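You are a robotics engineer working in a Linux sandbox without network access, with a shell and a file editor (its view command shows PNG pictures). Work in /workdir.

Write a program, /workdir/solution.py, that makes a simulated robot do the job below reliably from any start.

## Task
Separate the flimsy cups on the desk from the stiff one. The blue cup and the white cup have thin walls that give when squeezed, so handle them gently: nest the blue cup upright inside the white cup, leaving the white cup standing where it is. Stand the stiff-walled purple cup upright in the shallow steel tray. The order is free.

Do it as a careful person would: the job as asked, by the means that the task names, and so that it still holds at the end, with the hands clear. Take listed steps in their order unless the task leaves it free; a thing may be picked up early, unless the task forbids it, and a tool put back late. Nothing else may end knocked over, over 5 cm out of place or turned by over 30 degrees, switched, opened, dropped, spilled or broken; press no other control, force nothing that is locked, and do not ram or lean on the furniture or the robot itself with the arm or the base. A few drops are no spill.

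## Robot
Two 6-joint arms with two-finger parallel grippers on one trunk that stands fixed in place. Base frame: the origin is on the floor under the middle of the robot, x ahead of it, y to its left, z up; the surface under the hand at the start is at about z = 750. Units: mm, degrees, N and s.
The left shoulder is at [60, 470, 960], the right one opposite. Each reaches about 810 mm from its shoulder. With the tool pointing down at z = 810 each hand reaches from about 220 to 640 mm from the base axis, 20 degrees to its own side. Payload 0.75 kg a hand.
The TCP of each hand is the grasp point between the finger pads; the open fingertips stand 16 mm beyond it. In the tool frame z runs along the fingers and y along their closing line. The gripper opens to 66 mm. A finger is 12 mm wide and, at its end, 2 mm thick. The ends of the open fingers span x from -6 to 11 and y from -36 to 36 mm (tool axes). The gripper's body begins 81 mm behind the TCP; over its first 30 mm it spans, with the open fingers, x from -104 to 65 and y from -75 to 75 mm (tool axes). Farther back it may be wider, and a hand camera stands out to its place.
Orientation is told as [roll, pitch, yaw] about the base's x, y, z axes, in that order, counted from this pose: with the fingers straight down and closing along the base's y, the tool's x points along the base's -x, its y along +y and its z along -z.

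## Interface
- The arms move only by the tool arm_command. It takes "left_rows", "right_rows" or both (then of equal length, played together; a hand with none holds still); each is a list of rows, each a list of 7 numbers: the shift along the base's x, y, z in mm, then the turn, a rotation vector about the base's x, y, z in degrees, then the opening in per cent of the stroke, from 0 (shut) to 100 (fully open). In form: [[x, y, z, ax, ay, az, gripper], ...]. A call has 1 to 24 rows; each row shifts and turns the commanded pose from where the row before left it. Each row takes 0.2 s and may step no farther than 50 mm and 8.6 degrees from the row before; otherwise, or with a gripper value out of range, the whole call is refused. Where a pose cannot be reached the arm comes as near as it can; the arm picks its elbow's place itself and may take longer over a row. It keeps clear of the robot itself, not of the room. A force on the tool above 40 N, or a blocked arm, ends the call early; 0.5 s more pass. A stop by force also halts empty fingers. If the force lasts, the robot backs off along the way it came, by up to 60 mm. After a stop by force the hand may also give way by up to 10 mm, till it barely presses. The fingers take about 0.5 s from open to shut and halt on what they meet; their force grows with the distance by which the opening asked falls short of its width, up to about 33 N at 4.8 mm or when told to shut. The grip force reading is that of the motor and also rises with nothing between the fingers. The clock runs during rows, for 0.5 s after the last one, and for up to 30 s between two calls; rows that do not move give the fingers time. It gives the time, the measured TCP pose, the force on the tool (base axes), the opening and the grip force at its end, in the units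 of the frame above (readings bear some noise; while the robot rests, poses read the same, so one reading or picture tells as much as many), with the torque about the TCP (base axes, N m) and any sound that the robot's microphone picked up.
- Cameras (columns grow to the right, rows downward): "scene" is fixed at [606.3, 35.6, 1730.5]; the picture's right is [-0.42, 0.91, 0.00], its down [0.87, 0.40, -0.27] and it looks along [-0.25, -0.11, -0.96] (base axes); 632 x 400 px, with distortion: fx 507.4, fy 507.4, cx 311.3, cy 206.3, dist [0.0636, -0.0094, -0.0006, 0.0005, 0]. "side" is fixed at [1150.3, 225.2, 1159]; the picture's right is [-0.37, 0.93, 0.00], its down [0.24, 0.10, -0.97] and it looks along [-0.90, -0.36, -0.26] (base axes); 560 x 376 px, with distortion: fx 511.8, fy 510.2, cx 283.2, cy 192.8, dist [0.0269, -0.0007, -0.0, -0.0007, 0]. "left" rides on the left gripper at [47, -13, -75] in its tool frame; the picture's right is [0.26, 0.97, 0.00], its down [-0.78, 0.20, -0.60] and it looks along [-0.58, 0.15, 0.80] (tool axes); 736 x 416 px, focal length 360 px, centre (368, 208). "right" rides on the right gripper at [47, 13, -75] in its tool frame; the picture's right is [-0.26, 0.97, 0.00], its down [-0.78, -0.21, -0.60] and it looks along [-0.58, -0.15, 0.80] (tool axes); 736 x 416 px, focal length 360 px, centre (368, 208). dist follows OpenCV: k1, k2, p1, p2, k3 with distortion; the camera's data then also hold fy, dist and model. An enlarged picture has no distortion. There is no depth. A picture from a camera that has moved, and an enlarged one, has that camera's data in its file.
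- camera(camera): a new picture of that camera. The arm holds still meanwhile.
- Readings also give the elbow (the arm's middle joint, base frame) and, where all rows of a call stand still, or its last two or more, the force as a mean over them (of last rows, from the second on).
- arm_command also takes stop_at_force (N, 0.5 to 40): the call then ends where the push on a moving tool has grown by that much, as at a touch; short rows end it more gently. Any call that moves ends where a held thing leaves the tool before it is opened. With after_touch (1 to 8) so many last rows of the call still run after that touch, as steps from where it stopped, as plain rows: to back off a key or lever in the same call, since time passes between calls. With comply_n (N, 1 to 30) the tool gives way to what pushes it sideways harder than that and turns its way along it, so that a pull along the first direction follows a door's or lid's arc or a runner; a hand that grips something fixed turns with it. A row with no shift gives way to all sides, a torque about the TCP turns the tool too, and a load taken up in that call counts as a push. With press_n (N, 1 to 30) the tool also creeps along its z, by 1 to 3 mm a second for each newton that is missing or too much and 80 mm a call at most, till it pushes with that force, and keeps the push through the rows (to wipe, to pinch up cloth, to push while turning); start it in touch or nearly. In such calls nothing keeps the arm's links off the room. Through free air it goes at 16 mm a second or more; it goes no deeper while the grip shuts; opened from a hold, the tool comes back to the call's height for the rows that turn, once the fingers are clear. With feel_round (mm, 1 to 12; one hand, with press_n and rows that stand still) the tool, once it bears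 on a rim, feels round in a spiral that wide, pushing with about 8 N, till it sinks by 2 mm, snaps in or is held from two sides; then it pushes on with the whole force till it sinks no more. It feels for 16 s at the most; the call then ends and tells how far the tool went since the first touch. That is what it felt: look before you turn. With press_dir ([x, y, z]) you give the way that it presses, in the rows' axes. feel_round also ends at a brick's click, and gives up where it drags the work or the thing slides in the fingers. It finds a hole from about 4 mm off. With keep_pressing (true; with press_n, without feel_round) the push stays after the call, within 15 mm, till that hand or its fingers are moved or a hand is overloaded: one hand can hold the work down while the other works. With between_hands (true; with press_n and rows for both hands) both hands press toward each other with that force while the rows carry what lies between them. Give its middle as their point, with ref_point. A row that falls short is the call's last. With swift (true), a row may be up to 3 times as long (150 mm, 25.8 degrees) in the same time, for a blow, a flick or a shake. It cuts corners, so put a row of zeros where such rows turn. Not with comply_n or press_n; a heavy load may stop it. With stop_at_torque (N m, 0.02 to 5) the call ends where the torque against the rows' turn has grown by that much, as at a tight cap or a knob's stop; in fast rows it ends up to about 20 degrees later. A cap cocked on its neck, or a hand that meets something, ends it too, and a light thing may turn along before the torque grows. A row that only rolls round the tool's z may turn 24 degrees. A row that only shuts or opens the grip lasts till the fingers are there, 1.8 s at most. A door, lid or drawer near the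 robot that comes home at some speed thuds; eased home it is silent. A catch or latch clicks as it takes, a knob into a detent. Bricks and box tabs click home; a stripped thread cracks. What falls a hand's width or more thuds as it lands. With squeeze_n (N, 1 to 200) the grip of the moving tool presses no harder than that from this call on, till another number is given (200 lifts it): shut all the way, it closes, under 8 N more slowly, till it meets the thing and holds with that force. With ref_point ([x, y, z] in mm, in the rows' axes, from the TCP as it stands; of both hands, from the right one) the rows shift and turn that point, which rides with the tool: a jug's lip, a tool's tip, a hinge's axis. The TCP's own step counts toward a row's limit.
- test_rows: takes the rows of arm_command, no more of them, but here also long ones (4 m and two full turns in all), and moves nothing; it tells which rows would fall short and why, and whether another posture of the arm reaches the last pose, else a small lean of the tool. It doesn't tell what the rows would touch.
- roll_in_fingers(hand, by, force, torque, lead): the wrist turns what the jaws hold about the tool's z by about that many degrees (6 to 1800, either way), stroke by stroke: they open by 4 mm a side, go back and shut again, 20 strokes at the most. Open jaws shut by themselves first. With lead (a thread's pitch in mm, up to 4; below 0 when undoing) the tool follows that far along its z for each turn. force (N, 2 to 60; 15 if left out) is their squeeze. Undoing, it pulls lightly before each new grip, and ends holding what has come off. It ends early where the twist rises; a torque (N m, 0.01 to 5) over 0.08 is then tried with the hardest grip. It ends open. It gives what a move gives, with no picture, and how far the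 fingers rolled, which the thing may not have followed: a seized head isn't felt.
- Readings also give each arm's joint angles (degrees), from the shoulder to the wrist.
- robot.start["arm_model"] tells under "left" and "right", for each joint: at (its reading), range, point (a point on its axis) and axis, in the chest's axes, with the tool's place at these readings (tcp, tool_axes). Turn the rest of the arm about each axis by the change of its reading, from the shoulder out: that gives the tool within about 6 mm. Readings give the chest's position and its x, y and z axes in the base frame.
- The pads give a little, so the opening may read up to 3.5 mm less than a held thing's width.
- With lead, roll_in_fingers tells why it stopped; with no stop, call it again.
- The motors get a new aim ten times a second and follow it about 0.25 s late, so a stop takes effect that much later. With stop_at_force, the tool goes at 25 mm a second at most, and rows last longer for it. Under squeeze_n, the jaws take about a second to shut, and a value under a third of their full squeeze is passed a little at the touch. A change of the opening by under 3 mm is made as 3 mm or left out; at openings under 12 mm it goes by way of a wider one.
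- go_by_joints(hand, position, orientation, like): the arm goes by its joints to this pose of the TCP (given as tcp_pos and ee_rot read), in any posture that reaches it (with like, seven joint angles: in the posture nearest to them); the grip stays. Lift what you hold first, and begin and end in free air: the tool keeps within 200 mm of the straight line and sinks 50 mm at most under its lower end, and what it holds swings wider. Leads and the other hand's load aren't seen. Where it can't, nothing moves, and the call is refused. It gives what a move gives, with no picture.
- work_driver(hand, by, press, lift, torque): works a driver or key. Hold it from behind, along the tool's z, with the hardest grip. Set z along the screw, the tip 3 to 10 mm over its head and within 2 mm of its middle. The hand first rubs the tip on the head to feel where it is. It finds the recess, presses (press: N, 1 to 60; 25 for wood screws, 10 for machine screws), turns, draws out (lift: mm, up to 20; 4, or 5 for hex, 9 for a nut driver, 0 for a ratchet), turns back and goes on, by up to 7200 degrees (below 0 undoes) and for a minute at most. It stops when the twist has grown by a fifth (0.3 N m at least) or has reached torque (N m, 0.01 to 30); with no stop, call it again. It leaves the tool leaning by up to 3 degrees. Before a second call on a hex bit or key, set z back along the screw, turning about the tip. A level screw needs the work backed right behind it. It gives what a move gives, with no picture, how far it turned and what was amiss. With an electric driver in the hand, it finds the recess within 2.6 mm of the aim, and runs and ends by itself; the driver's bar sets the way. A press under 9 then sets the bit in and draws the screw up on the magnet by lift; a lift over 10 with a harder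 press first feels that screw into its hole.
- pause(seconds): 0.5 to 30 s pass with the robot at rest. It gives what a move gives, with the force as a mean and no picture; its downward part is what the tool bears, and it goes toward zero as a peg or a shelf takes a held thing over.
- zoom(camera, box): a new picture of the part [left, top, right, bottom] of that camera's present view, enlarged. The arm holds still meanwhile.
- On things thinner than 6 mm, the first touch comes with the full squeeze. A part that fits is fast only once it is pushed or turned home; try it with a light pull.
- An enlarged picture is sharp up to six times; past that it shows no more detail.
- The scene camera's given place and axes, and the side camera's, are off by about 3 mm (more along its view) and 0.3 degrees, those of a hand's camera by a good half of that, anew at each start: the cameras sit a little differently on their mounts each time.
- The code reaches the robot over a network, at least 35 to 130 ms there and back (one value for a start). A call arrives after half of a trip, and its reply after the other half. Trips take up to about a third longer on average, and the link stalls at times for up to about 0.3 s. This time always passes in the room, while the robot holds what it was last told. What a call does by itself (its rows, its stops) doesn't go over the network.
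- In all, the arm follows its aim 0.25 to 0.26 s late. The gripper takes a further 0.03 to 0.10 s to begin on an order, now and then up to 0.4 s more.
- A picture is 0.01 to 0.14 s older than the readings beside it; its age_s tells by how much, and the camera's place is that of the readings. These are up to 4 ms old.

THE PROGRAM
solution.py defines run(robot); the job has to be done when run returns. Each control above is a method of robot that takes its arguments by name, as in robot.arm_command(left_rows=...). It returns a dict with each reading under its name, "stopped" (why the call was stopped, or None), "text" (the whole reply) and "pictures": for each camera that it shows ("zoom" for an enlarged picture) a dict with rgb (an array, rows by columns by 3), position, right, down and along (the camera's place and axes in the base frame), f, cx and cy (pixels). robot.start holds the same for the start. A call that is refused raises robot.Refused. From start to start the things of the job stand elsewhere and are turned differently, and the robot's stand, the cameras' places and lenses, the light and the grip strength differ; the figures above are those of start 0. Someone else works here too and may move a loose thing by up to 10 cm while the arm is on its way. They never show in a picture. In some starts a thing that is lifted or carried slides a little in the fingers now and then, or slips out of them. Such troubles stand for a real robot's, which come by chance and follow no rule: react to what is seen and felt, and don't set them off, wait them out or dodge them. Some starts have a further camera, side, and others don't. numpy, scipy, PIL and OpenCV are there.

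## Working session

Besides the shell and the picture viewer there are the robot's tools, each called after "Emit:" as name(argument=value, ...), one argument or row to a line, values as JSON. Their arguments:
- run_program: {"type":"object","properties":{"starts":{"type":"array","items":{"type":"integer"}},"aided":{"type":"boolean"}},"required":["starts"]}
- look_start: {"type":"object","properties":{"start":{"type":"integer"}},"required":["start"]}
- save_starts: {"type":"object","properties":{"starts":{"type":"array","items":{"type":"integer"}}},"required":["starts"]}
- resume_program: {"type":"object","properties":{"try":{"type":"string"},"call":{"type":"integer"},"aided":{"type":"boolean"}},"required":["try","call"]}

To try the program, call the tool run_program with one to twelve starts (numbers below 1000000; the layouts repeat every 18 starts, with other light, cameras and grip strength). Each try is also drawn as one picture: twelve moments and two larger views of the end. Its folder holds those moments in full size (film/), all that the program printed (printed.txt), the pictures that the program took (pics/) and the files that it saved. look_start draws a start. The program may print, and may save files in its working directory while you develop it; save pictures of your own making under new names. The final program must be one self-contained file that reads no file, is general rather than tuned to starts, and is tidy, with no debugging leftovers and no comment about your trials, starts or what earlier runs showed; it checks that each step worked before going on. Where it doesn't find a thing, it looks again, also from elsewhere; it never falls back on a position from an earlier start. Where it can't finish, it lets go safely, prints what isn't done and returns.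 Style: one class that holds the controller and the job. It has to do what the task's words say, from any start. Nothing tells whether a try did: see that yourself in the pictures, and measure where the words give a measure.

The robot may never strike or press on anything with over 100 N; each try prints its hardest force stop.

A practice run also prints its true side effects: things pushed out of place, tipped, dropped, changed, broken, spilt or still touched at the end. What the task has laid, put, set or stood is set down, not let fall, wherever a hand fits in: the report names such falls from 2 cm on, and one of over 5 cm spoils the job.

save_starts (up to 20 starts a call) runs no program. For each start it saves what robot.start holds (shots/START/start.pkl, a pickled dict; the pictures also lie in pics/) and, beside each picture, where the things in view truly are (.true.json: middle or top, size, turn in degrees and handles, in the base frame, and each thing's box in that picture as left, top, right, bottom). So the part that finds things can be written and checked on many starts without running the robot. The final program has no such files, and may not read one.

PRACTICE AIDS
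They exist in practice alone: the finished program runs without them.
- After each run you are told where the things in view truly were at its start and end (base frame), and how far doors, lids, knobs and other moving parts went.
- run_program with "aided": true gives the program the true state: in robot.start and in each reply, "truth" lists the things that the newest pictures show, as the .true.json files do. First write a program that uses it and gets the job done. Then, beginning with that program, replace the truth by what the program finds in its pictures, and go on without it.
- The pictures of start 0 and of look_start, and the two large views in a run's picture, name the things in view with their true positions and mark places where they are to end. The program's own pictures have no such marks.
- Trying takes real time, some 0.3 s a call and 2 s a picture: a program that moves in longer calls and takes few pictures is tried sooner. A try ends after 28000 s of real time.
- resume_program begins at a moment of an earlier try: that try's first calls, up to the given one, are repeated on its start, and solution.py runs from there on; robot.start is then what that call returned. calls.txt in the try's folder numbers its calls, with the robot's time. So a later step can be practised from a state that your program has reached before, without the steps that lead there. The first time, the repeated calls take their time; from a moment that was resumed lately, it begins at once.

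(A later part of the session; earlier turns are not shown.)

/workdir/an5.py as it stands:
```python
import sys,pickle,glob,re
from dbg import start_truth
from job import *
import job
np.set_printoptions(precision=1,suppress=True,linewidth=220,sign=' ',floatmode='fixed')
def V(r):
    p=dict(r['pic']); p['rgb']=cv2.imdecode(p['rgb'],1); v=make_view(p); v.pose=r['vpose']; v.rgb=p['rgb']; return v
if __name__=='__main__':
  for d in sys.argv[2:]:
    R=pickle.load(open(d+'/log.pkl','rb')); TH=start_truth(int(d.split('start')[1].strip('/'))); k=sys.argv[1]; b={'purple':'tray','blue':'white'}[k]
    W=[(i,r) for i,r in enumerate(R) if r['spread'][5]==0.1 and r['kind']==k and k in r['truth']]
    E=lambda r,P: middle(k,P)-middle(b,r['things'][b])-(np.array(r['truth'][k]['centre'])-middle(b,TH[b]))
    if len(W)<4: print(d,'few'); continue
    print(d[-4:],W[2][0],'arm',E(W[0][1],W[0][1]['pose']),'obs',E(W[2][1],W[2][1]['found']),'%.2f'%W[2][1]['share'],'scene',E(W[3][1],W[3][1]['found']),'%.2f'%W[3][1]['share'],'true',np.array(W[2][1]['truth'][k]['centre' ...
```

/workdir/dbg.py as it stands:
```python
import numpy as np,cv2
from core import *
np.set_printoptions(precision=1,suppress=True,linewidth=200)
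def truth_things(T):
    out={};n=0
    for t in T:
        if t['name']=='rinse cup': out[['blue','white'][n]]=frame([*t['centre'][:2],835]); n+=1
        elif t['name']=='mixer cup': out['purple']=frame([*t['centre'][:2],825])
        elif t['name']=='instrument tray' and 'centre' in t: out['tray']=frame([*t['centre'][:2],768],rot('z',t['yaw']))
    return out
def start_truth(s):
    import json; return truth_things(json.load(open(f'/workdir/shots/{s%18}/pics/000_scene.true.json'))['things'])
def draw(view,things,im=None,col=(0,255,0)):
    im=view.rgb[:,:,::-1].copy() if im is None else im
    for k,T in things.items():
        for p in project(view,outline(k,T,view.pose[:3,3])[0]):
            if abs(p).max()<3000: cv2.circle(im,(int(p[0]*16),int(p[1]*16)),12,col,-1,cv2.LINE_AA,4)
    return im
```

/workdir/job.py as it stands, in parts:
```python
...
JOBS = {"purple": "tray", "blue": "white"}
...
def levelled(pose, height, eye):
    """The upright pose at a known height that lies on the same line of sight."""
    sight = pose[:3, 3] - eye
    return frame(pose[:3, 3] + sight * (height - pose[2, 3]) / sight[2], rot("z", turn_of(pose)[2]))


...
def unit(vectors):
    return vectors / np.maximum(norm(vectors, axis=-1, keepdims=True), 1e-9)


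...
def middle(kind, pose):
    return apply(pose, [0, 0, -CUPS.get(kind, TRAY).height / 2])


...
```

Emit:
run_program(
  starts=[300001,412347,523458,634562,745673,856789,967891,178912,289123,391234,77777,55555],
  aided=true,
)

```text
start 300001: the program ran to its end; ended at 136 s after 114 calls; force stops 0; side effects: none; picture: runs/012_start300001/film.png
truly, at the start (base frame, mm): rinse cup middle [500.0, -169.0, 793.0], turned -109.0 degrees; rinse cup middle [616.0, -199.0, 793.0], turned 80.0 degrees; mixer cup middle [645.0, 230.0, 788.0], turned -127.0 degrees; instrument tray top [452.0, 71.0, 753.0], turned 109.0 degrees; instrument tray middle [452.0, 71.0, 759.0], turned 109.0 degrees
truly, at the end (base frame, mm): rinse cup middle [617.0, -198.0, 826.0], turned -139.0 degrees; rinse cup middle [617.0, -199.0, 793.0], turned 77.0 degrees; mixer cup middle [455.0, 69.0, 792.0], turned -168.0 degrees; instrument tray top [452.0, 71.0, 753.0], turned 109.0 degrees
truly, parts that move: desk phone zero key slides from 0 (shut) to 2 (open) mm: -0 at the start, -0 to -0 on the way, -0 at the end; desk phone nine key slides from 0 (shut) to 2 (open) mm: -0 at the start, -0 to -0 on the way, -0 at the end

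start 412347: the program ran to its end; ended at 122 s after 101 calls; force stops 0; side effects: none; picture: runs/012_start412347/film.png
truly, at the start (base frame, mm): rinse cup middle [446.0, -144.0, 793.0], turned 85.0 degrees; rinse cup middle [580.0, -59.0, 793.0], turned 80.0 degrees; mixer cup middle [559.0, 100.0, 788.0], turned -107.0 degrees; instrument tray top [357.0, 59.0, 753.0], turned 81.0 degrees; instrument tray middle [357.0, 59.0, 759.0], turned 81.0 degrees; treatment plan sheet middle [590.0, -351.0, 750.0], its own corners [[473.0, -490.0, 750.0], [682.0, -508.0, 751.0], [706.0, -212.0, 751.0], [497.0, -194.0, 750.0]], 100% lying open
truly, at the end (base frame, mm): rinse cup middle [579.0, -57.0, 826.0], turned 114.0 degrees; rinse cup middle [579.0, -57.0, 793.0], turned 81.0 degrees; mixer cup middle [359.0, 55.0, 792.0], turned -105.0 degrees; instrument tray top [357.0, 59.0, 753.0], turned 81.0 degrees
truly, parts that move: desk phone zero key slides from 0 (shut) to 2 (open) mm: -0 at the start, -0 to -0 on the way, -0 at the end; desk phone nine key slides from 0 (shut) to 2 (open) mm: -0 at the start, -0 to -0 on the way, -0 at the end

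start 523458: the program ran to its end; ended at 124 s after 97 calls; force stops 0; side effects: none; picture: runs/012_start523458/film.png
truly, at the start (base frame, mm): rinse cup middle [615.0, -190.0, 793.0], turned -94.0 degrees; rinse cup middle [660.0, -66.0, 793.0], turned -11.0 degrees; mixer cup middle [506.0, 150.0, 788.0], turned -122.0 degrees; instrument tray top [377.0, -67.0, 753.0], turned 92.0 degrees; instrument tray middle [377.0, -67.0, 759.0], turned 92.0 degrees
truly, at the end (base frame, mm): rinse cup middle [660.0, -66.0, 825.0], turned -72.0 degrees; rinse cup middle [660.0, -66.0, 793.0], turned -8.0 degrees; mixer cup middle [378.0, -68.0, 792.0], turned -133.0 degrees; instrument tray top [377.0, -67.0, 753.0], turned 92.0 degrees
truly, parts that move: desk phone zero key slides from 0 (shut) to 2 (open) mm: -0 at the start, -0 to -0 on the way, -0 at the end; desk phone nine key slides from 0 (shut) to 2 (open) mm: -0 at the start, -0 to -0 on the way, -0 at the end; cove light switch turns from -9 (shut) to 9 (open) degrees: 9 at the start, 9 to 9 on the way, 9 at the end

start 634562: the program ran to its end; ended at 124 s after 101 calls; force stops 0; side effects: none; picture: runs/012_start634562/film.png
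truly, at the start (base frame, mm): rinse cup middle [451.0, -209.0, 793.0], turned -42.0 degrees; rinse cup middle [675.0, -163.0, 793.0], turned -95.0 degrees; mixer cup middle [561.0, 223.0, 788.0], turned -28.0 degrees; instrument tray top [512.0, 79.0, 753.0], turned 179.0 degrees; instrument tray middle [512.0, 79.0, 759.0], turned 179.0 degrees
truly, at the end (base frame, mm): rinse cup middle [673.0, -164.0, 826.0], turned -22.0 degrees; rinse cup middle [673.0, -164.0, 793.0], turned -95.0 degrees; mixer cup middle [511.0, 74.0, 792.0], turned -38.0 degrees; instrument tray top [512.0, 79.0, 753.0], turned 179.0 degrees
truly, parts that move: desk phone zero key slides from 0 (shut) to 2 (open) mm: -0 at the start, -0 to -0 on the way, -0 at the end; desk phone nine key slides from 0 (shut) to 2 (open) mm: -0 at the start, -0 to -0 on the way, -0 at the end; wall spot switch turns from -9 (shut) to 9 (open) degrees: 9 at the start, 9 to 9 on the way, 9 at the end

start 745673: the program ran to its end; ended at 117 s after 98 calls; force stops 0; side effects: none; picture: runs/012_start745673/film.png
truly, at the start (base frame, mm): rinse cup middle [609.0, -149.0, 793.0], turned 35.0 degrees; rinse cup middle [716.0, -148.0, 793.0], turned -15.0 degrees; mixer cup middle [655.0, 247.0, 788.0], turned 6.0 degrees; instrument tray top [572.0, 7.0, 753.0], turned -21.0 degrees; instrument tray middle [572.0, 7.0, 759.0], turned -21.0 degrees; treatment plan sheet middle [605.0, -433.0, 750.0], its own corners [[487.0, -571.0, 750.0], [697.0, -590.0, 751.0], [723.0, -294.0, 751.0], [513.0, -276.0, 750.0]], 100% lying open
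truly, at the end (base frame, mm): rinse cup middle [715.0, -145.0, 827.0], turned 44.0 degrees; rinse cup middle [715.0, -145.0, 793.0], turned -16.0 degrees; mixer cup middle [571.0, 6.0, 792.0], turned -27.0 degrees; instrument tray top [572.0, 7.0, 753.0], turned -21.0 degrees; sweet jar middle [571.0, 653.0, 936.0], turned -85.0 degrees
truly, parts that move: desk phone zero key slides from 0 (shut) to 2 (open) mm: -0 at the start, -0 to -0 on the way, -0 at the end; desk phone nine key slides from 0 (shut) to 2 (open) mm: -0 at the start, -0 to -0 on the way, -0 at the end; cove light switch turns from -9 (shut) to 9 (open) degrees: 9 at the start, 9 to 9 on the way, 9 at the end; wall spot switch turns from -9 (shut) to 9 (open) degrees: 9 at the start, 9 to 9 on the way, 9 at the end; shelf light switch turns from -9 (shut) to 9 (open) degrees: 9 at the start, 9 to 9 on the way, 9 at the end

start 856789: the program ran to its end; ended at 116 s after 99 calls; force stops 0; side effects: none; picture: runs/012_start856789/film.png
truly, at the start (base frame, mm): rinse cup middle [445.0, -240.0, 793.0], turned -2.0 degrees; rinse cup middle [626.0, -52.0, 793.0], turned -147.0 degrees; mixer cup middle [561.0, 153.0, 788.0], turned -143.0 degrees; instrument tray top [361.0, 49.0, 753.0], turned 165.0 degrees; instrument tray middle [361.0, 49.0, 759.0], turned 165.0 degrees
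truly, at the end (base frame, mm): rinse cup middle [625.0, -53.0, 828.0], turned -57.0 degrees; rinse cup middle [625.0, -53.0, 793.0], turned -146.0 degrees; mixer cup middle [361.0, 49.0, 792.0], turned -177.0 degrees; instrument tray top [361.0, 49.0, 753.0], turned 165.0 degrees; sweet jar middle [589.0, 624.0, 936.0], turned -88.0 degrees
truly, parts that move: desk phone zero key slides from 0 (shut) to 2 (open) mm: -0 at the start, -0 to -0 on the way, -0 at the end; desk phone nine key slides from 0 (shut) to 2 (open) mm: -0 at the start, -0 to -0 on the way, -0 at the end; cove light switch turns from -9 (shut) to 9 (open) degrees: 9 at the start, 9 to 9 on the way, 9 at the end; wall spot switch turns from -9 (shut) to 9 (open) degrees: 9 at the start, 9 to 9 on the way, 9 at the end

start 967891: the program ran to its end; ended at 116 s after 96 calls; force stops 0; side effects: none; picture: runs/012_start967891/film.png
truly, at the start (base frame, mm): rinse cup middle [500.0, -169.0, 793.0], turned -109.0 degrees; rinse cup middle [616.0, -199.0, 793.0], turned 80.0 degrees; mixer cup middle [645.0, 230.0, 788.0], turned -127.0 degrees; instrument tray top [452.0, 71.0, 753.0], turned 109.0 degrees; instrument tray middle [452.0, 71.0, 759.0], turned 109.0 degrees
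truly, at the end (base frame, mm): rinse cup middle [616.0, -200.0, 826.0], turned -138.0 degrees; rinse cup middle [616.0, -200.0, 793.0], turned 80.0 degrees; mixer cup middle [453.0, 70.0, 792.0], turned -133.0 degrees; instrument tray top [452.0, 71.0, 753.0], turned 109.0 degrees
truly, parts that move: desk phone zero key slides from 0 (shut) to 2 (open) mm: -0 at the start, -0 to -0 on the way, -0 at the end; desk phone nine key slides from 0 (shut) to 2 (open) mm: -0 at the start, -0 to -0 on the way, -0 at the end; cove light switch turns from -9 (shut) to 9 (open) degrees: 9 at the start, 9 to 9 on the way, 9 at the end; wall spot switch turns from -9 (shut) to 9 (open) degrees: 9 at the start, 9 to 9 on the way, 9 at the end

start 178912: the program ran to its end; ended at 116 s after 99 calls; force stops 0; side effects: none; picture: runs/012_start178912/film.png
truly, at the start (base frame, mm): rinse cup middle [599.0, -180.0, 793.0], turned -79.0 degrees; rinse cup middle [611.0, -73.0, 793.0], turned 109.0 degrees; mixer cup middle [571.0, 81.0, 788.0], turned 33.0 degrees; instrument tray top [413.0, -37.0, 753.0], turned 106.0 degrees; instrument tray middle [413.0, -37.0, 759.0], turned 106.0 degrees
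truly, at the end (base frame, mm): rinse cup middle [610.0, -73.0, 825.0], turned -81.0 degrees; rinse cup middle [610.0, -73.0, 793.0], turned 107.0 degrees; mixer cup middle [413.0, -37.0, 792.0], turned 26.0 degrees; instrument tray top [413.0, -37.0, 753.0], turned 106.0 degrees
truly, parts that move: desk phone zero key slides from 0 (shut) to 2 (open) mm: -0 at the start, -0 to -0 on the way, -0 at the end; desk phone nine key slides from 0 (shut) to 2 (open) mm: -0 at the start, -0 to -0 on the way, -0 at the end

start 289123: the program ran to its end; ended at 130 s after 105 calls; force stops 0; side effects: none; picture: runs/012_start289123/film.png
truly, at the start (base frame, mm): rinse cup middle [445.0, -240.0, 793.0], turned -2.0 degrees; rinse cup middle [626.0, -52.0, 793.0], turned -147.0 degrees; mixer cup middle [561.0, 153.0, 788.0], turned -143.0 degrees; instrument tray top [361.0, 49.0, 753.0], turned 165.0 degrees; instrument tray middle [361.0, 49.0, 759.0], turned 165.0 degrees
truly, at the end (base frame, mm): rinse cup middle [627.0, -51.0, 828.0], turned -58.0 degrees; rinse cup middle [627.0, -51.0, 793.0], turned -146.0 degrees; mixer cup middle [361.0, 47.0, 792.0], turned -164.0 degrees; instrument tray top [361.0, 49.0, 753.0], turned 165.0 degrees; sweet jar middle [589.0, 624.0, 936.0], turned -88.0 degrees
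truly, parts that move: desk phone zero key slides from 0 (shut) to 2 (open) mm: -0 at the start, -0 to -0 on the way, -0 at the end; desk phone nine key slides from 0 (shut) to 2 (open) mm: -0 at the start, -0 to -0 on the way, -0 at the end; cove light switch turns from -9 (shut) to 9 (open) degrees: 9 at the start, 9 to 9 on the way, 9 at the end

start 391234: the program ran to its end; ended at 270 s after 220 calls; force stops 0; side effects: none; picture: runs/012_start391234/film.png
truly, at the start (base frame, mm): rinse cup middle [469.0, -115.0, 793.0], turned 21.0 degrees; rinse cup middle [631.0, 109.0, 793.0], turned 11.0 degrees; mixer cup middle [526.0, 254.0, 788.0], turned 159.0 degrees; instrument tray top [427.0, 76.0, 753.0], turned -84.0 degrees; instrument tray middle [427.0, 76.0, 759.0], turned -84.0 degrees
truly, at the end (base frame, mm): rinse cup middle [469.0, -127.0, 793.0], turned 27.0 degrees; rinse cup middle [631.0, 109.0, 793.0], turned 11.0 degrees; mixer cup middle [425.0, 74.0, 792.0], turned 138.0 degrees; instrument tray top [427.0, 76.0, 753.0], turned -84.0 degrees
truly, parts that move: desk phone zero key slides from 0 (shut) to 2 (open) mm: -0 at the start, -0 to -0 on the way, -0 at the end; desk phone nine key slides from 0 (shut) to 2 (open) mm: -0 at the start, -0 to -0 on the way, -0 at the end; cove light switch turns from -9 (shut) to 9 (open) degrees: 9 at the start, 9 to 9 on the way, 9 at the end; wall spot switch turns from -9 (shut) to 9 (open) degrees: 9 at the start, 9 to 9 on the way, 9 at the end
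Starting over: the white cup is no longer where it was
Starting over: the white cup is no longer where it was
Starting over: the white cup is no longer where it was
Starting over: the white cup is no longer where it was
Starting over: the white cup is no longer where it was
Starting over: the white cup is no longer where it was
Not done: the blue cup is not seen upright in the white cup.

start 77777: the program ran to its end; ended at 120 s after 103 calls; force stops 0; side effects: none; picture: runs/012_start77777/film.png
truly, at the start (base frame, mm): rinse cup middle [497.0, -181.0, 793.0], turned 129.0 degrees; rinse cup middle [657.0, -216.0, 793.0], turned 82.0 degrees; mixer cup middle [629.0, 135.0, 788.0], turned -155.0 degrees; instrument tray top [386.0, 93.0, 753.0], turned -157.0 degrees; instrument tray middle [386.0, 93.0, 759.0], turned -157.0 degrees
truly, at the end (base frame, mm): rinse cup middle [658.0, -215.0, 826.0], turned 114.0 degrees; rinse cup middle [658.0, -215.0, 793.0], turned 82.0 degrees; mixer cup middle [390.0, 92.0, 792.0], turned -158.0 degrees; instrument tray top [386.0, 93.0, 753.0], turned -157.0 degrees; sweet jar middle [643.0, 567.0, 936.0], turned -93.0 degrees
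truly, parts that move: desk phone zero key slides from 0 (shut) to 2 (open) mm: -0 at the start, -0 to -0 on the way, -0 at the end; desk phone nine key slides from 0 (shut) to 2 (open) mm: -0 at the start, -0 to -0 on the way, -0 at the end; cove light switch turns from -9 (shut) to 9 (open) degrees: 9 at the start, 9 to 9 on the way, 9 at the end; wall spot switch turns from -9 (shut) to 9 (open) degrees: 9 at the start, 9 to 9 on the way, 9 at the end; shelf light switch turns from -9 (shut) to 9 (open) degrees: 9 at the start, 9 to 9 on the way, 9 at the end

start 55555: the program ran to its end; ended at 489 s after 529 calls; force stops 0; side effects: cup tipped; picture: runs/012_start55555/film.png
truly, at the start (base frame, mm): rinse cup middle [445.0, -240.0, 793.0], turned -2.0 degrees; rinse cup middle [626.0, -52.0, 793.0], turned -147.0 degrees; mixer cup middle [561.0, 153.0, 788.0], turned -143.0 degrees; instrument tray top [361.0, 49.0, 753.0], turned 165.0 degrees; instrument tray middle [361.0, 49.0, 759.0], turned 165.0 degrees
truly, at the end (base frame, mm): rinse cup middle [551.0, -263.0, 778.0], turned 54.0 degrees; rinse cup middle [626.0, -52.0, 793.0], turned -147.0 degrees; mixer cup middle [359.0, 50.0, 792.0], turned -170.0 degrees; instrument tray top [361.0, 49.0, 753.0], turned 165.0 degrees; sweet jar middle [589.0, 624.0, 936.0], turned -88.0 degrees
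truly, parts that move: desk phone zero key slides from 0 (shut) to 2 (open) mm: -0 at the start, -0 to -0 on the way, -0 at the end; desk phone nine key slides from 0 (shut) to 2 (open) mm: -0 at the start, -0 to -0 on the way, -0 at the end; cove light switch turns from -9 (shut) to 9 (open) degrees: 9 at the start, 9 to 9 on the way, 9 at the end; wall spot switch turns from -9 (shut) to 9 (open) degrees: 9 at the start, 9 to 9 on the way, 9 at the end
Starting over: stopped in row 10 (right hand): the held thing left the tool; the commanded pose is now the measured one
Not done: the blue cup is not seen upright in the white cup.
```

```bash
cd /workdir && grep -n "STOP" -B16 -A14 runs/012_start55555/log.txt | cut -c1-210; echo; grep -n "RAISED" -B26 runs/012_start391234/log.txt | head -64 | cut -c1-200
```

```text
69-  61.2   f23 c54 white step [ 1.5 -0.9  1.4 -0.1 -0.3  0.2] hits 139 share 0.90 mid [628.4 -51.1 795.7] tilt 0.3 
70-  61.2   cal l ('white', 0.35) True sur 2.3 [-3.5  0.8 -0.1 -0.1 -0.7  0.  -0.9 -1.  -2.8]
71-  61.2   cal l ('tray', 0.35) False sur 2.3 [-3.5  0.8 -0.1 -0.1 -0.7  0.  -0.9 -1.  -2.8]
72-  61.2   f24 c55 white step [-0.3  1.2  1.2 -0.  -0.  -0. ] hits 135 share 0.87 mid [624.  -49.4 793.7] tilt 0.0 
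73-  67.4 swing c56 r [ 431.4 -327.7  944.4] err [-8.1  0.3 -8.8] q [  1   7 118  53  60 -96] op 66.0 
74-  68.8 move c57 r [ 431.4 -327.7  894.4] err [-1.1 -1.5 -3.7] q [   0   13  121   59   53 -108] op 66.0 
75-  68.8   f25 c58 blue step [ 5.4 -5.2  2.5  3.8  0.8 -2.9] hits 117 share 0.95 mid [ 456.4 -239.9  805.5] tilt 3.8 
76-  68.8   cal r ('blue', 1.0) True sur 1.8 [ 0.2  2.8  0.5  1.6 -0.1 -0.  -4.3 -1.  -0.2]
77-  70.5 move c59 r [ 440.8 -293.6  876.1] err [-3.3  0.1 -2.6] q [   4   16  120   68   50 -108] op 66.0 
78-  70.5   f26 c60 blue step [-0.1 -0.1  1.3 -0.   0.1  0. ] hits 98 share 0.96 mid [ 443.5 -239.6  793.7] tilt 0.1 
79-  70.5   cal r ('blue', 0.5) True sur 0.5 [ 0.4  2.8  0.2  1.6  0.1 -0.1 -4.3 -1.  -0.4]
80-  72.4 move c61 r [ 473.7 -248.8  867.6] err [-0.1  0.2 -1.4] q [  10   23  110   69   47 -103] op 26.0 
81-  72.4   f27 c62 blue step [ 0.1 -0.5  0.1  0.4  0.  -0. ] hits 44 share 0.86 mid [ 443.8 -239.4  793.2] tilt 0.4 
82-  72.4   cal r ('blue', 0.31) True sur 0.4 [ 0.2  2.8  0.2  1.6  0.1 -0.1 -4.4 -1.1 -0.4]
83-  74.4 move c63 r [ 473.7 -248.8  835.6] err [ 1.1 -0.4  0.5] q [  10   27  111   73   45 -109] op 26.0 
84-  76.8 jaws r 0 4.9 3.4 B[445, -241, 793]t1y-1 
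85:  76.8 STOP 65 stopped in row 10 (right hand): the held thing left the tool; the commanded pose is now the measured one
86-  79.7 move RAISED stopped in row 10 (right hand): the held thing left the tool; the commanded pose is now the measured one B[551, -263, 778]t84y54 
87-  79.7 transfer RAISED stopped in row 10 (right hand): the held thing left the tool; the commanded pose is now the measured one 
88-  81.0 jaws r 25 16.1 0.1 
89-  82.8 move c67 r [ 476.5 -248.3  993. ] err [-0.2  0.3 -2.1] q [ 10  11 101  56  59 -81] op 16.1 
90-  85.9 swing c68 l [ 271.8  392.9 1093.8] err [1.5 6.1 9.8] q [-19 -26 107   1  98   0] op 66.0 
91-  89.9 swing c69 r [ 271.8 -392.9 1093.8] err [ 0.8 -1.2  8.7] q [ 21 -25 107  -1  98   0] op 65.5 
92-  89.9   f28 c71 white step [ 4.5 19.8 -1.2  0.  -0.  -0. ] hits 116 share 0.82 mid [624.5 -50.2 791.3] tilt 0.0 
93-  89.9 find scene white True [624.4 -50.6 835. ]
94-  89.9   f29 c73 tray step [-4.   2.7  5.7  0.  -0.  -2.6] hits 93 share 0.97 mid [359.   48.  764.7] tilt 0.0 
95-  89.9 find scene tray True [357.7  50.2 768. ]
96-  89.9   f30 c75 blue step [ 2.9  2.3  0.9  0.   0.  -0. ] hits 15 share 0.21 mid [ 542.9 -257.7  793.4] tilt 0.0 
97-  89.9   f31 c76 blue step [ 4.5 14.8  1.1  0.   0.   0. ] hits 15 share 0.00 mid [734.5 144.8 793.6] tilt 0.0 
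98-  89.9   f32 c77 blue step [-28.2  -0.3  -1.8  -0.   -0.    0. ] hits 13 share 0.24 mid [ 561.8 -260.3  790.7] tilt 0.0 
99-  89.9   f33 c78 blue step [13.   1.2  0.5  0.   0.  -0. ] hits 12 share 0.00 mid [693.  136.2 793. ] tilt 0.0 

49-  44.0 move c39 l [434.8  99.5 876.6] err [-2.2  2.  -3.1] q [-44  34  77   0  61 -16] op 16.1 
50-  44.0 TRANSFER ok purple
51-  45.1 jaws l 25.0 16.1 0.0 
52-  46.9 move c41 l [432.5 101.5 923.7] err [ 0.4 -0.9  0. ] q [-44  31  72   0  69 -16] op 16.1 
53-  51.1 swing c42 l [ 271.8  392.9 1093.8] err [ 0.4  1.8 14.9] q [-20 -26 106   0  98   0] op 65.5 
54-  55.4 swing c43 r [ 271.8 -392.9 1093.8] err [ 1.4  0.2 10.6] q [ 19 -25 106   1  98   0] op 66.0 
55-  55.4   f18 c45 white step [-3.7 12.4 -6.7  0.1 -0.   0. ] hits 125 share 0.98 mid [626.3 107.4 785.8] tilt 0.1 
56-  55.4 find scene white True [626.3 106.2 835. ]
57-  55.4   f19 c47 tray step [-3.9  0.5 -3.2 -0.   0.  -0.2] hits 96 share 1.00 mid [425.3  74.3 755.8] tilt 0.1 
58-  55.4 find scene tray True [426.   73.9 768. ]
59-  55.4   f20 c49 blue step [ -1.3  -7.5 -10.   -0.1   0.1   0. ] hits 118 share 0.88 mid [ 463.7 -117.5  782.5] tilt 0.1 
60-  55.4 find scene blue True [ 465.5 -116.6  835. ]
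61-  55.4   f21 c51 purple step [-0.6  7.4 -8.8  0.  -0.   0. ] hits 108 share 0.73 mid [419.4  72.4 778.7] tilt 0.0 
62-  55.4 find scene purple True [421.4  71.3 825. ]
63-  62.1 swing c52 r [ 504.1 -297.8 1087.5] err [ -1.8   2.6 -15.1] q [  8  15  74  34  83 -73] op 66.0 
64-  62.1   cal r ('blue', 1.0) False sur 0.6 [0. 0. 0. 0. 0. 0. 0. 0. 0.]
65-  62.1   f22 c53 purple step [-3.9  0.8  8.  -2.3 -2.   3.8] hits 128 share 0.94 mid [399.7  54.1 775.3] tilt 3.1 
66-  62.1   cal r ('purple', 1.0) True sur 1.7 [ 1.3  0.  -0.6 -1.   0.8  0.5  2.2 -1.3  2.5]
67-  62.1   cal r ('blue', 0.35) False sur 1.7 [ 1.3  0.  -0.6 -1.   0.8  0.5  2.2 -1.3  2.5]
68-  62.1   f23 c54 purple step [-0.1 -0.4  3.3 -0.2 -0.2  0.1] hits 117 share 0.86 mid [421.6  69.5 788.8] tilt 0.3 
69-  62.1   cal r ('purple', 0.35) True sur 0.8 [ 1.1 -0.2 -0.9 -1.   1.   0.7  2.4 -1.5  2.4]
70-  62.1   f24 c55 white step [  1.4   5.  -11.1   0.7   0.2  -0.1] hits 147 share 0.93 mid [626.9 114.5 786.4] tilt 0.7 
71-  62.1   cal r ('white', 0.35) True sur 2.5 [ 2.3  0.3  0.1 -1.2  0.6  0.3  2.  -0.9  2.6]
72-  62.1   f25 c56 tray step [ 0.5 -0.4  0.2 -0.1 -0.1  0.4] hits 40 share 0.63 mid [423.9  72.5 758.3] tilt 0.2 
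73-  62.1   cal r ('tray', 0.35) True sur 1.8 [ 0.3  0.6 -0.1 -1.1  0.5  0.7  2.1 -1.4  2.8]
74-  62.1   f26 c57 white step [ 1.7  5.3 -3.7  0.  -0.   0. ] hits 127 share 0.81 mid [628.  111.5 788.8] tilt 0.0 
75:  62.1 transfer RAISED the white cup is no longer where it was 
--
89-  75.0   cal r ('purple', 1.0) True sur 1.7 [ 1.3  0.  -0.5 -1.   0.7  0.5  2.2 -1.3  2.5]
90-  75.0   cal r ('blue', 0.35) False sur 1.7 [ 1.3  0.  -0.5 -1.   0.7  0.5  2.2 -1.3  2.5]
91-  75.0   f32 c70 purple step [-0.2 -0.2  3.3 -0.2  0.1  0.3] hits 109 share 0.85 mid [418.6  69.5 789.1] tilt 0.3 
92-  75.0   cal r ('purple', 0.35) True sur 2.2 [ 0.8  1.1 -0.1 -1.3  0.9  1.   2.6 -1.8  1.9]
93-  75.0   f33 c71 white step [  1.2   4.3 -11.6   0.7   0.3   0. ] hits 146 share 0.93 mid [625.6 114.4 786.1] tilt 0.8 
94-  75.0   cal r ('white', 0.35) True sur 3.1 [ 1.5  1.6  1.1 -1.6  0.4  0.6  2.2 -1.1  2.1]
95-  75.0   f34 c72 tray step [-0.3  0.9 -0.6  0.3 -0.   0.4] hits 36 share 0.59 mid [422.4  76.2 760.7] tilt 0.3 
96-  75.0   cal r ('tray', 0.35) True sur 2.3 [-0.1  1.7  1.2 -1.5  0.3  1.   2.1 -1.7  2.2]
97-  75.0   f35 c73 white step [ 1.1  3.8 -3.2  0.  -0.   0. ] hits 128 share 0.81 mid [627.4 110.  789.3] tilt 0.0 
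98-  81.1 swing c74 l [404.  -52.2 944.4] err [ -7.8   2.1 -15.1] q [-61  31  81  29  28 -48] op 65.5 
99-  82.3 move c75 l [404.  -52.2 894.4] err [-2.  -5.5  3.2] q [-61  35  81  35  22 -56] op 65.5 
100-  82.3   f36 c76 blue step [ 0.7 -2.  -3.5  0.5 -1.  -0.5] hits 100 share 0.96 mid [ 467.4 -118.8  790.5] tilt 1.1 
101-  82.3   cal l ('blue', 1.0) True sur 0.6 [-0.5  0.8  0.4  0.  -0.3  0.  -1.   0.6 -0.4]
102-  84.1 move c77 l [431.6 -74.4 876.1] err [-1.6  2.4 -5.2] q [-59  43  72  31  24 -49] op 65.5 
103-  84.1   f37 c78 blue step [-0.5  0.4  0.2 -0.   0.  -0. ] hits 96 share 0.97 mid [ 465.  -116.3  792.6] tilt 0.1 
104-  84.1   cal l ('blue', 0.5) True sur 0.2 [-0.3  0.5  0.4  0.  -0.3 -0.  -1.   0.6 -0.4]
105-  86.0 move c79 l [484.5 -91.6 867.6] err [-0.6  1.6 -1.9] q [-56  54  53  20  30 -35] op 26.6 
106-  86.0   f38 c80 blue step [ 0.3 -0.3  0.4 -0.   0.3  0. ] hits 48 share 0.94 mid [ 465.4 -116.9  792.6] tilt 0.3 
107-  86.0   cal l ('blue', 0.31) True sur 0.3 [-0.5  0.8  0.5  0.  -0.3 -0.  -1.   0.4 -0.2]
108-  91.0 move c84 l [484.5 -91.6 835.6] err [-0.1 -1.4 -0.9] q [-56  57  53  22  26 -38] op 26.6 
109-  93.8 jaws l 0 5.2 5.0 B[469, -120, 795]t6y26 
110-  96.4 move c86 l [483.7 -92.8 942.6] err [-0.5  0.7 -1.8] q [-56  50  46  16  40 -31] op 5.2 B[469, -119, 900]t6y26 
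111- 101.5 move c88 l [626.  137.6 942.6] err [ 0.5 -0.5  1.7] q [-37  41  62  36  42 -61] op 5.2 B[632, 105, 904]t6y64 
112- 101.5   f39 c89 blue step [ 4.9 -0.8  1.2 -4.9 -2.2 -0. ] hits 95 share 0.87 mid [631.9 104.7 902.6] tilt 5.6 
113- 101.5   WATCH blue [631.9 104.7 902.6] 5.6 grip [-2.4 28.6  2.1]
114- 101.5   f40 c90 white step [ 4.2  1.7  0.3  0.   0.  -0. ] hits 83 share 0.56 mid [630.5 107.9 792.8] tilt 0.0 B[632, 104, 904]t6y64 
115: 101.5 transfer RAISED the white cup is no longer where it was 
--
117- 108.5 move c93 l [484.5 -91.6 942.6] err [-0.1  0.3 -0.4] q [-56  50  45  15  41 -30] op 5.2 B[470, -118, 901]t5y26 
118- 112.6 move c94 l [484.5 -91.6 835.6] err [ 0.6 -3.   4.1] q [-56  57  53  22  26 -38] op 5.2 B[470, -122, 799]t6y26 
119- 114.5 jaws l 25 16.3 0.1 B[468, -123, 793]t1y26 
120- 116.2 move c96 l [485.  -94.  888.9] err [-1.2  1.3 -6.9] q [-56  53  51  19  33 -35] op 16.3 B[468, -122, 793]t0y25 
121- 122.3 swing c98 l [ 271.8  392.9 1093.8] err [ 0.2  1.6 20. ] q [-19 -26 105   0  99   1] op 65.7 
122- 125.9 swing c99 r [ 271.8 -392.9 1093.8] err [ 2.  -0.5  4.1] q [ 19 -26 108   0  95  -2] op 66.0 
123- 125.9   f41 c101 white step [-3.7 12.4 -6.9  0.1 -0.   0. ] hits 126 share 0.98 mid [626.3 107.4 785.6] tilt 0.1 
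124- 125.9 find scene white True [626.3 106.2 835. ]
```

View /workdir/runs/012_start55555/film.png

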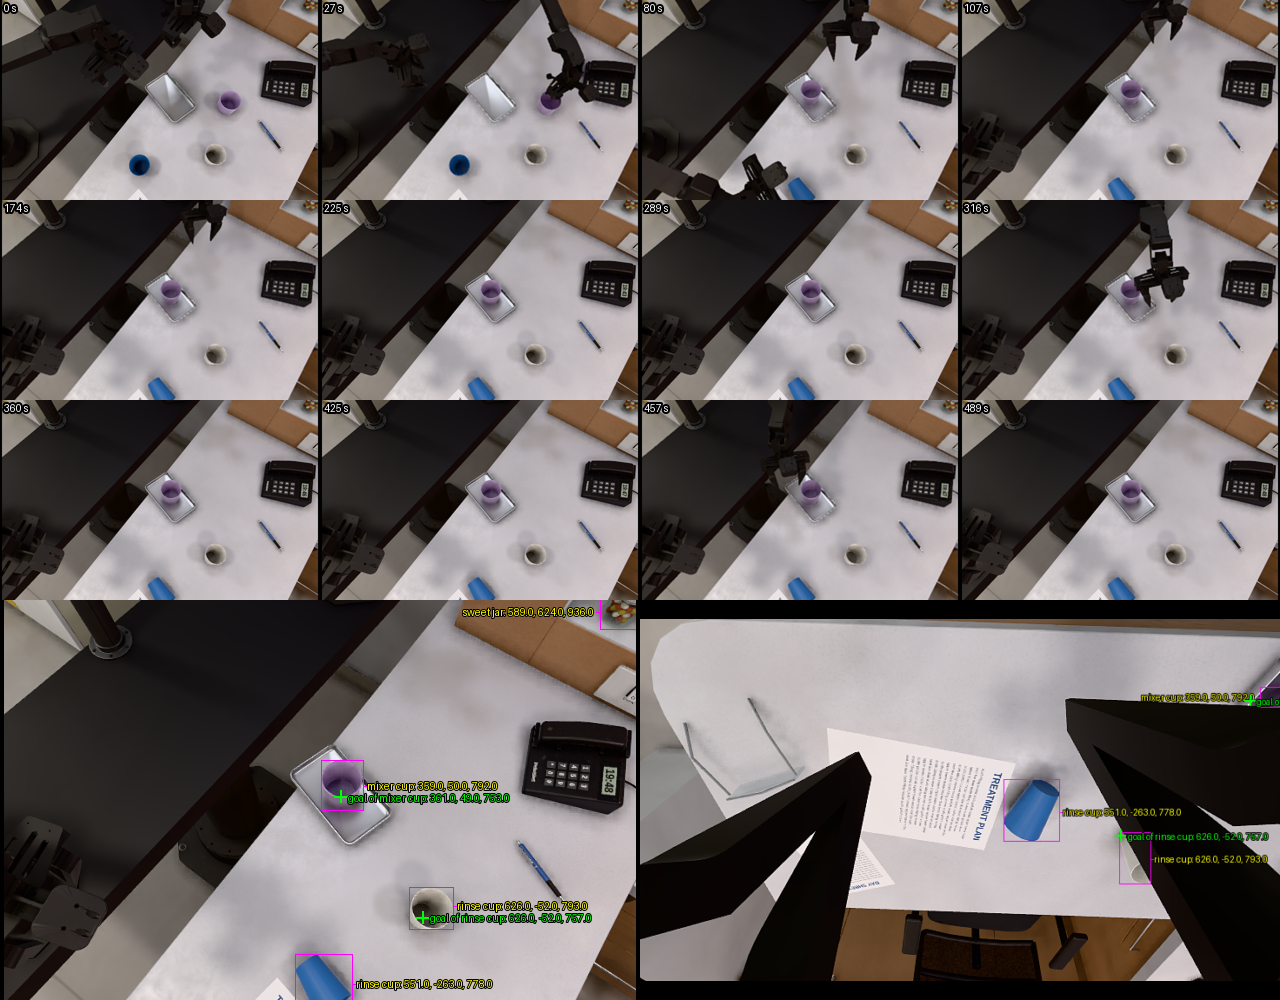

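```bash
cd /workdir && cat > an6.py <<'E'
from an5 import *
k=sys.argv[1]; b=JOBS[k]; A=[]
for d in sys.argv[2:]:
    R=pickle.load(open(d+'/log.pkl','rb')); TH=start_truth(int(d.split('start')[1].strip('/')))
    for i,r in enumerate(R[:-1]):
        n=R[i+1]
        if r['spread'][5]==0.1 and r['kind']==k and n['kind']==b and k in r['truth']:
            eye=r['vpose'][:3,3]; base=r['things'][b]; s=unit(middle(b,base)-eye)
            tb=np.array(r['truth'][b]['centre']) if b in r['truth'] else middle(b,TH[b])
            W=[x for x in R[i:i+4] if x['kind']==k and x['spread'][5]<=0.1 and k in x['truth']][:2]
            e=np.mean([middle(k,x['found'])-(np.array(x['truth'][k]['centre'])-tb) for x in W],0)
            off=middle(b,n['found'])-middle(b,base)
            lat=off-s*(s@off); lev=middle(b,levelled(n['found'],base[2,3],eye))-middle(b,base)
            E=[e-middle(b,base)-o for o in (0,off,lat,lev)]; A.append(E)
            print(d[-6:],*E,'d %.0f'%norm(base[:3,3]-eye),'along',round(E[0]@s,1),round(off@s,1),'%.2f %.2f'%(r['share'],n['share'])); break
A=np.array(A); print('rms xy',np.sqrt((A[...,:2]**2).sum(2).mean(0)),'max',norm(A[...,:2],axis=2).max(0),'z',np.sqrt((A[...,2]**2).mean(0)))
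E
python3 an6.py blue runs/010* runs/012*; python3 an6.py purple runs/010* runs/012* | tail -1; python3 - <<'E'
import pickle
s=pickle.load(open('/workdir/shots/0/start.pkl','rb'))
print([ (j['range']) for j in s['arm_model']['left']['joints']] if 'joints' in s['arm_model']['left'] else s['arm_model']['left'])
E
```

```text
178912 [ 0.5  0.6  1.2] [ 2.0 -1.5 -1.2] [ 0.0  0.3  1.0] [-0.4  0.8  1.2] d 421 along -0.8 -3.5 0.78 0.65
289123 [ 0.8 -0.7  0.2] [ 2.5 -2.2 -2.0] [ 0.7 -0.6  0.1] [ 0.3 -0.3  0.2] d 425 along 0.6 -3.2 0.82 0.72
300001 [ 0.2 -0.6  1.1] [ 2.3 -3.9 -2.0] [ 0.6 -0.6  1.2] [ 0.4 -0.4  1.1] d 494 along -0.2 -4.9 0.88 0.74
391234 [ 4.6  2.5 -0.9] [ 0.4  0.8 -1.2] [ 1.0  2.7 -2.4] [ 0.3  0.3 -0.9] d 574 along 3.7 2.3 0.87 0.56
412347 [ 1.7 -3.1  0.6] [ 0.8 -1.9 -0.8] [ 0.8 -2.0 -0.9] [-0.1 -0.2  0.6] d 413 along 2.3 0.2 0.90 0.58
523458 [-0.2  1.0  2.2] [ 2.9 -1.7 -1.4] [-0.2  1.0  2.2] [-0.7  1.5  2.2] d 424 along -2.0 -5.5 0.74 0.69
634562 [ 1.0  0.6  0.3] [ 1.7 -2.4 -1.5] [ 0.3  0.1  0.4] [ 0.1  0.5  0.3] d 415 along -0.2 -3.5 0.82 0.79
745673 [ 0.8  0.2  1.3] [ 1.7 -2.3 -1.5] [ 0.2  0.5  0.5] [-0.7  2.2  1.3] d 454 along -0.5 -3.8 0.84 0.72
t77777 [-0.1 -0.6  1.4] [ 1.5 -2.3 -0.5] [ 0.3 -0.2  1.1] [-0.2  0.7  1.4] d 492 along -0.3 -2.9 0.82 0.66
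856789 [ 1.2  0.7  0.6] [ 1.8 -1.7 -1.5] [ 0.1 -0.2  0.4] [-0.4  0.2  0.6] d 416 along -0.1 -2.9 0.84 0.69
967891 [ 0.1 -1.2  0.7] [ 1.2 -2.2 -0.5] [ 0.5 -1.0  0.7] [ 0.4 -0.8  0.7] d 500 along 0.4 -1.9 0.83 0.65
rms xy [ 2.1  2.9  1.3  1.0] max [ 5.3  4.5  2.8  2.4] z [ 1.1  1.4  1.2  1.1]
rms xy [ 1.9  1.4  1.2  1.5] max [ 3.3  3.2  1.9  2.9] z [ 1.3  1.3  0.9  1.3]
{'at': [60.35, 16.13, 0.0, 66.9, 0.0, 97.72, 60.31], 'range': [[-175.0, 175.0], [-104.0, 70.0], [0.0, 0.0], [2.0, 178.0], [-175.0, 175.0], [-105.0, 126.0], [-175.0, 175.0]], 'point': [[60.0, 470.0, -48.0], [60.0, 470.0, 0.0], [60.0, 470.0, 0.0], [129.5, 347.9, 271.7], [227.7, 175.3, 295.9], [276.8, 89.1, 308.1], [276.2, 90.3, 203.4]], 'axis': [[0.0, 0.0, -1.0], [0.8691, 0.4947, 0.0], [0.0, 0.0, 0.0], [0.8691, 0.4947, 0.0], [-0.491, 0.8626, -0.1214], [0.8691, 0.4947, 0.0], [0.0064, -0.0112, 0.9999]], 'slides': [False, False, False, False, False, False, False], 'tcp': [275.6, 91.3, 108.4], 'tool_axes': [[-1.0, 0.0, 0.0056], [0.0, 0.9999, 0.0112], [-0.0056, 0.0112, -0.9999]]}
```

```bash
cd /workdir && cat > solution.py <<'E'
def run(robot):
    for i in range(14):
        r=robot.arm_command(right_rows=[[0,0,10,0,0,0,0]])
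        t=[t for t in r['truth'] if t['name']=='rinse cup'][0]
        print(r['time'],r['right_tcp_pos'][2],r['right_opening'],r['right_grasp_force'],t['centre'],t['tilt'],r['stopped'])
        if r['stopped']: print(r['text'][:300]); break
E
sed -n 62,67p runs/012_start55555/calls.txt
```

```text
62 72.4 s zoom
63 74.4 s arm_command
64 76.8 s arm_command
65 79.7 s arm_command
66 81.0 s arm_command
67 82.8 s arm_command
```

Emit:
resume_program(
  try="012_start55555",
  call=64,
  aided=true,
)

```text
start 55555: the program ran to its end; ended at 88 s after 14 calls; force stops 0; side effects: cup is still touched; picture: runs/013_start55555/film.png
truly, at the start (base frame, mm): rinse cup middle [445.0, -240.0, 793.0], turned -2.0 degrees; rinse cup middle [626.0, -52.0, 793.0], turned -147.0 degrees; mixer cup middle [561.0, 153.0, 788.0], turned -143.0 degrees; instrument tray top [361.0, 49.0, 753.0], turned 165.0 degrees; instrument tray middle [361.0, 49.0, 759.0], turned 165.0 degrees
truly, at the end (base frame, mm): rinse cup middle [447.0, -240.0, 909.0], turned -6.0 degrees; rinse cup middle [626.0, -52.0, 793.0], turned -147.0 degrees; mixer cup middle [359.0, 50.0, 792.0], turned -170.0 degrees; instrument tray top [361.0, 49.0, 753.0], turned 165.0 degrees; instrument tray middle [361.0, 49.0, 759.0], turned 165.0 degrees; treatment plan sheet middle [566.0, -462.0, 750.0], its own corners [[442.0, -595.0, 750.0], [650.0, -624.0, 751.0], [691.0, -330.0, 751.0], [483.0, -301.0, 750.0]], 100% lying open; desk phone zero key middle [669.0, 333.0, 781.0], slid to -0.0 (shut 0.0, open 2.0); desk phone nine key middle [694.0, 322.0, 786.0], slid to -0.0 (shut 0.0, open 2.0); pen middle [756.0, 155.0, 755.0], turned -23.0 degrees
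truly, parts that move: desk phone zero key slides from 0 (shut) to 2 (open) mm: -0 at the start, -0 to -0 on the way, -0 at the end; desk phone nine key slides from 0 (shut) to 2 (open) mm: -0 at the start, -0 to -0 on the way, -0 at the end; cove light switch turns from -9 (shut) to 9 (open) degrees: 9 at the start, 9 to 9 on the way, 9 at the end
77.5 843.4 5.2 3.7 [444.0, -241.0, 793.0] 1 None
78.4 845.2 4.9 3.2 [439.0, -243.0, 796.0] 2 None
79.1 853.8 4.9 3.6 [438.0, -244.0, 804.0] 2 None
79.9 864.1 4.9 3.4 [438.0, -244.0, 814.0] 2 None
80.6 873.7 4.9 2.9 [440.0, -244.0, 824.0] 2 None
81.4 883.5 4.9 2.8 [440.0, -244.0, 833.0] 2 None
82.1 893.8 5.5 0.0 [442.0, -243.0, 842.0] 1 None
83.4 905.1 3.4 7.4 [443.0, -240.0, 851.0] 2 None
84.1 914.2 3.4 6.4 [443.0, -240.0, 860.0] 2 None
84.9 924.4 3.4 7.4 [444.0, -240.0, 870.0] 2 None
85.6 934.1 3.4 7.1 [445.0, -240.0, 880.0] 2 None
86.4 944.8 3.4 7.3 [445.0, -240.0, 890.0] 2 None
87.1 953.4 3.4 7.0 [447.0, -240.0, 899.0] 2 None
87.9 963.5 3.4 7.0 [447.0, -240.0, 909.0] 2 None
```

```bash
cd /workdir && for d in runs/010* runs/011* runs/012*; do echo -n "${d:14}: "; grep -A3 "jaws . 0 " $d/log.txt | grep -oE "(jaws . 0 [0-9.]+ [0-9.]+|op [0-9.]+)" | sed 's/jaws . 0/|/; s/op//' | tr '\n' ' '; echo; done | cut -c1-110
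```

```text
18: | 1.9 19.8  1.9  1.9 | 6.2 6.5  5.8  5.8 
19: | 4.3 25.0  4.3  4.3 | 4.3 6.3  4.3  4.3 
21: | 3.3 20.2  3.3  3.3 | 5.7 5.5  5.6  5.6 
22: | 2.0 16.7  2.0  2.0 | 5.3 6.4  5.3  5.3 
24: | 3.9 20.4  3.9  3.9 | 5.5 4.6  5.5  5.5 
26: | 4.2 20.5  4.2  4.2 | 3.5 13.2  3.5  3.5 
27: | 2.2 17.8  2.2  2.0 | 3.4 6.3  3.4  3.4 
29: | 3.3 19.7  3.3  3.3 | 5.6 5.4  5.6  5.6 
32: | 2.6 20.5  2.6  2.6 | 4.6 6.7  4.6  3.8 
33: | 2.5 20.4  2.5  2.5 | 5.5 7.4  5.7  5.7 
34: | 1.8 24.6  1.8  1.8 | 3.5 6.1  3.5  3.5 
35: | 2.0 20.1  2.0  2.0 | 2.9 6.8  2.4  2.4 
100: | 4.2 21.3  4.2  3.6 | 5.8 4.8  5.8  5.8 
101: | 3.8 24.6  3.8  3.6 | 6.1 19.5  5.2  4.6 
102: | 3.8 18.0  3.8  3.8 | 4.0 7.1  4.1  4.1  4.1 | 5.2 6.8  5.2  5.2 
103: | 3.7 19.9  4.1  4.1 | 4.4 7.3  4.8  4.8 
104: | 4.1 16.3  4.1  4.1 | 4.3 6.5  4.3  4.3 
105: | 2.2 20.0  2.2  2.2 | 5.1 7.7  5.4  5.4 
106: | 4.0 20.1  4.0  3.4 | 5.0 4.0  4.0  3.5 
12: | 2.0 20.1  2.0  2.0 | 4.4 7.6  4.4  4.4  4.4 | 5.1 7.0  5.1  5.1 
178912: | 4.5 22.7  4.5  4.5 | 5.6 4.5  5.6  5.6 
289123: | 3.9 23.3  3.9  3.9 | 5.3 5.7  5.3  5.3 
300001: | 1.9 20.4  1.9  1.9 | 5.0 3.6  5.0  5.0 
391234: | 4.0 20.7  4.0  4.0 | 5.2 5.0  5.2  5.2 | 8.1 12.4  8.1  7.9 | 5.5 4.2  5.5  5.5 
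412347: | 3.4 20.0  3.4  2.5 | 5.6 4.6  5.3  4.4 
523458: | 1.8 20.5  1.8  1.8 | 7.1 7.5  7.1  7.1 
55555: | 3.9 20.5  3.9  3.4 | 4.9 3.4 
634562: | 4.0 21.8  4.0  4.0 | 4.6 4.7  4.6  4.6 
745673: | 2.4 20.3  2.4  2.4 | 5.9 6.7  5.9  5.9 
77777: | 2.6 20.3  2.6  1.9 | 3.1 7.0  3.1  3.1 
856789: | 2.1 17.7  2.1  2.1 | 5.3 4.3  5.3  5.3 
967891: | 2.0 19.9  1.8  1.8 | 5.0 2.9  5.0  4.4 
```

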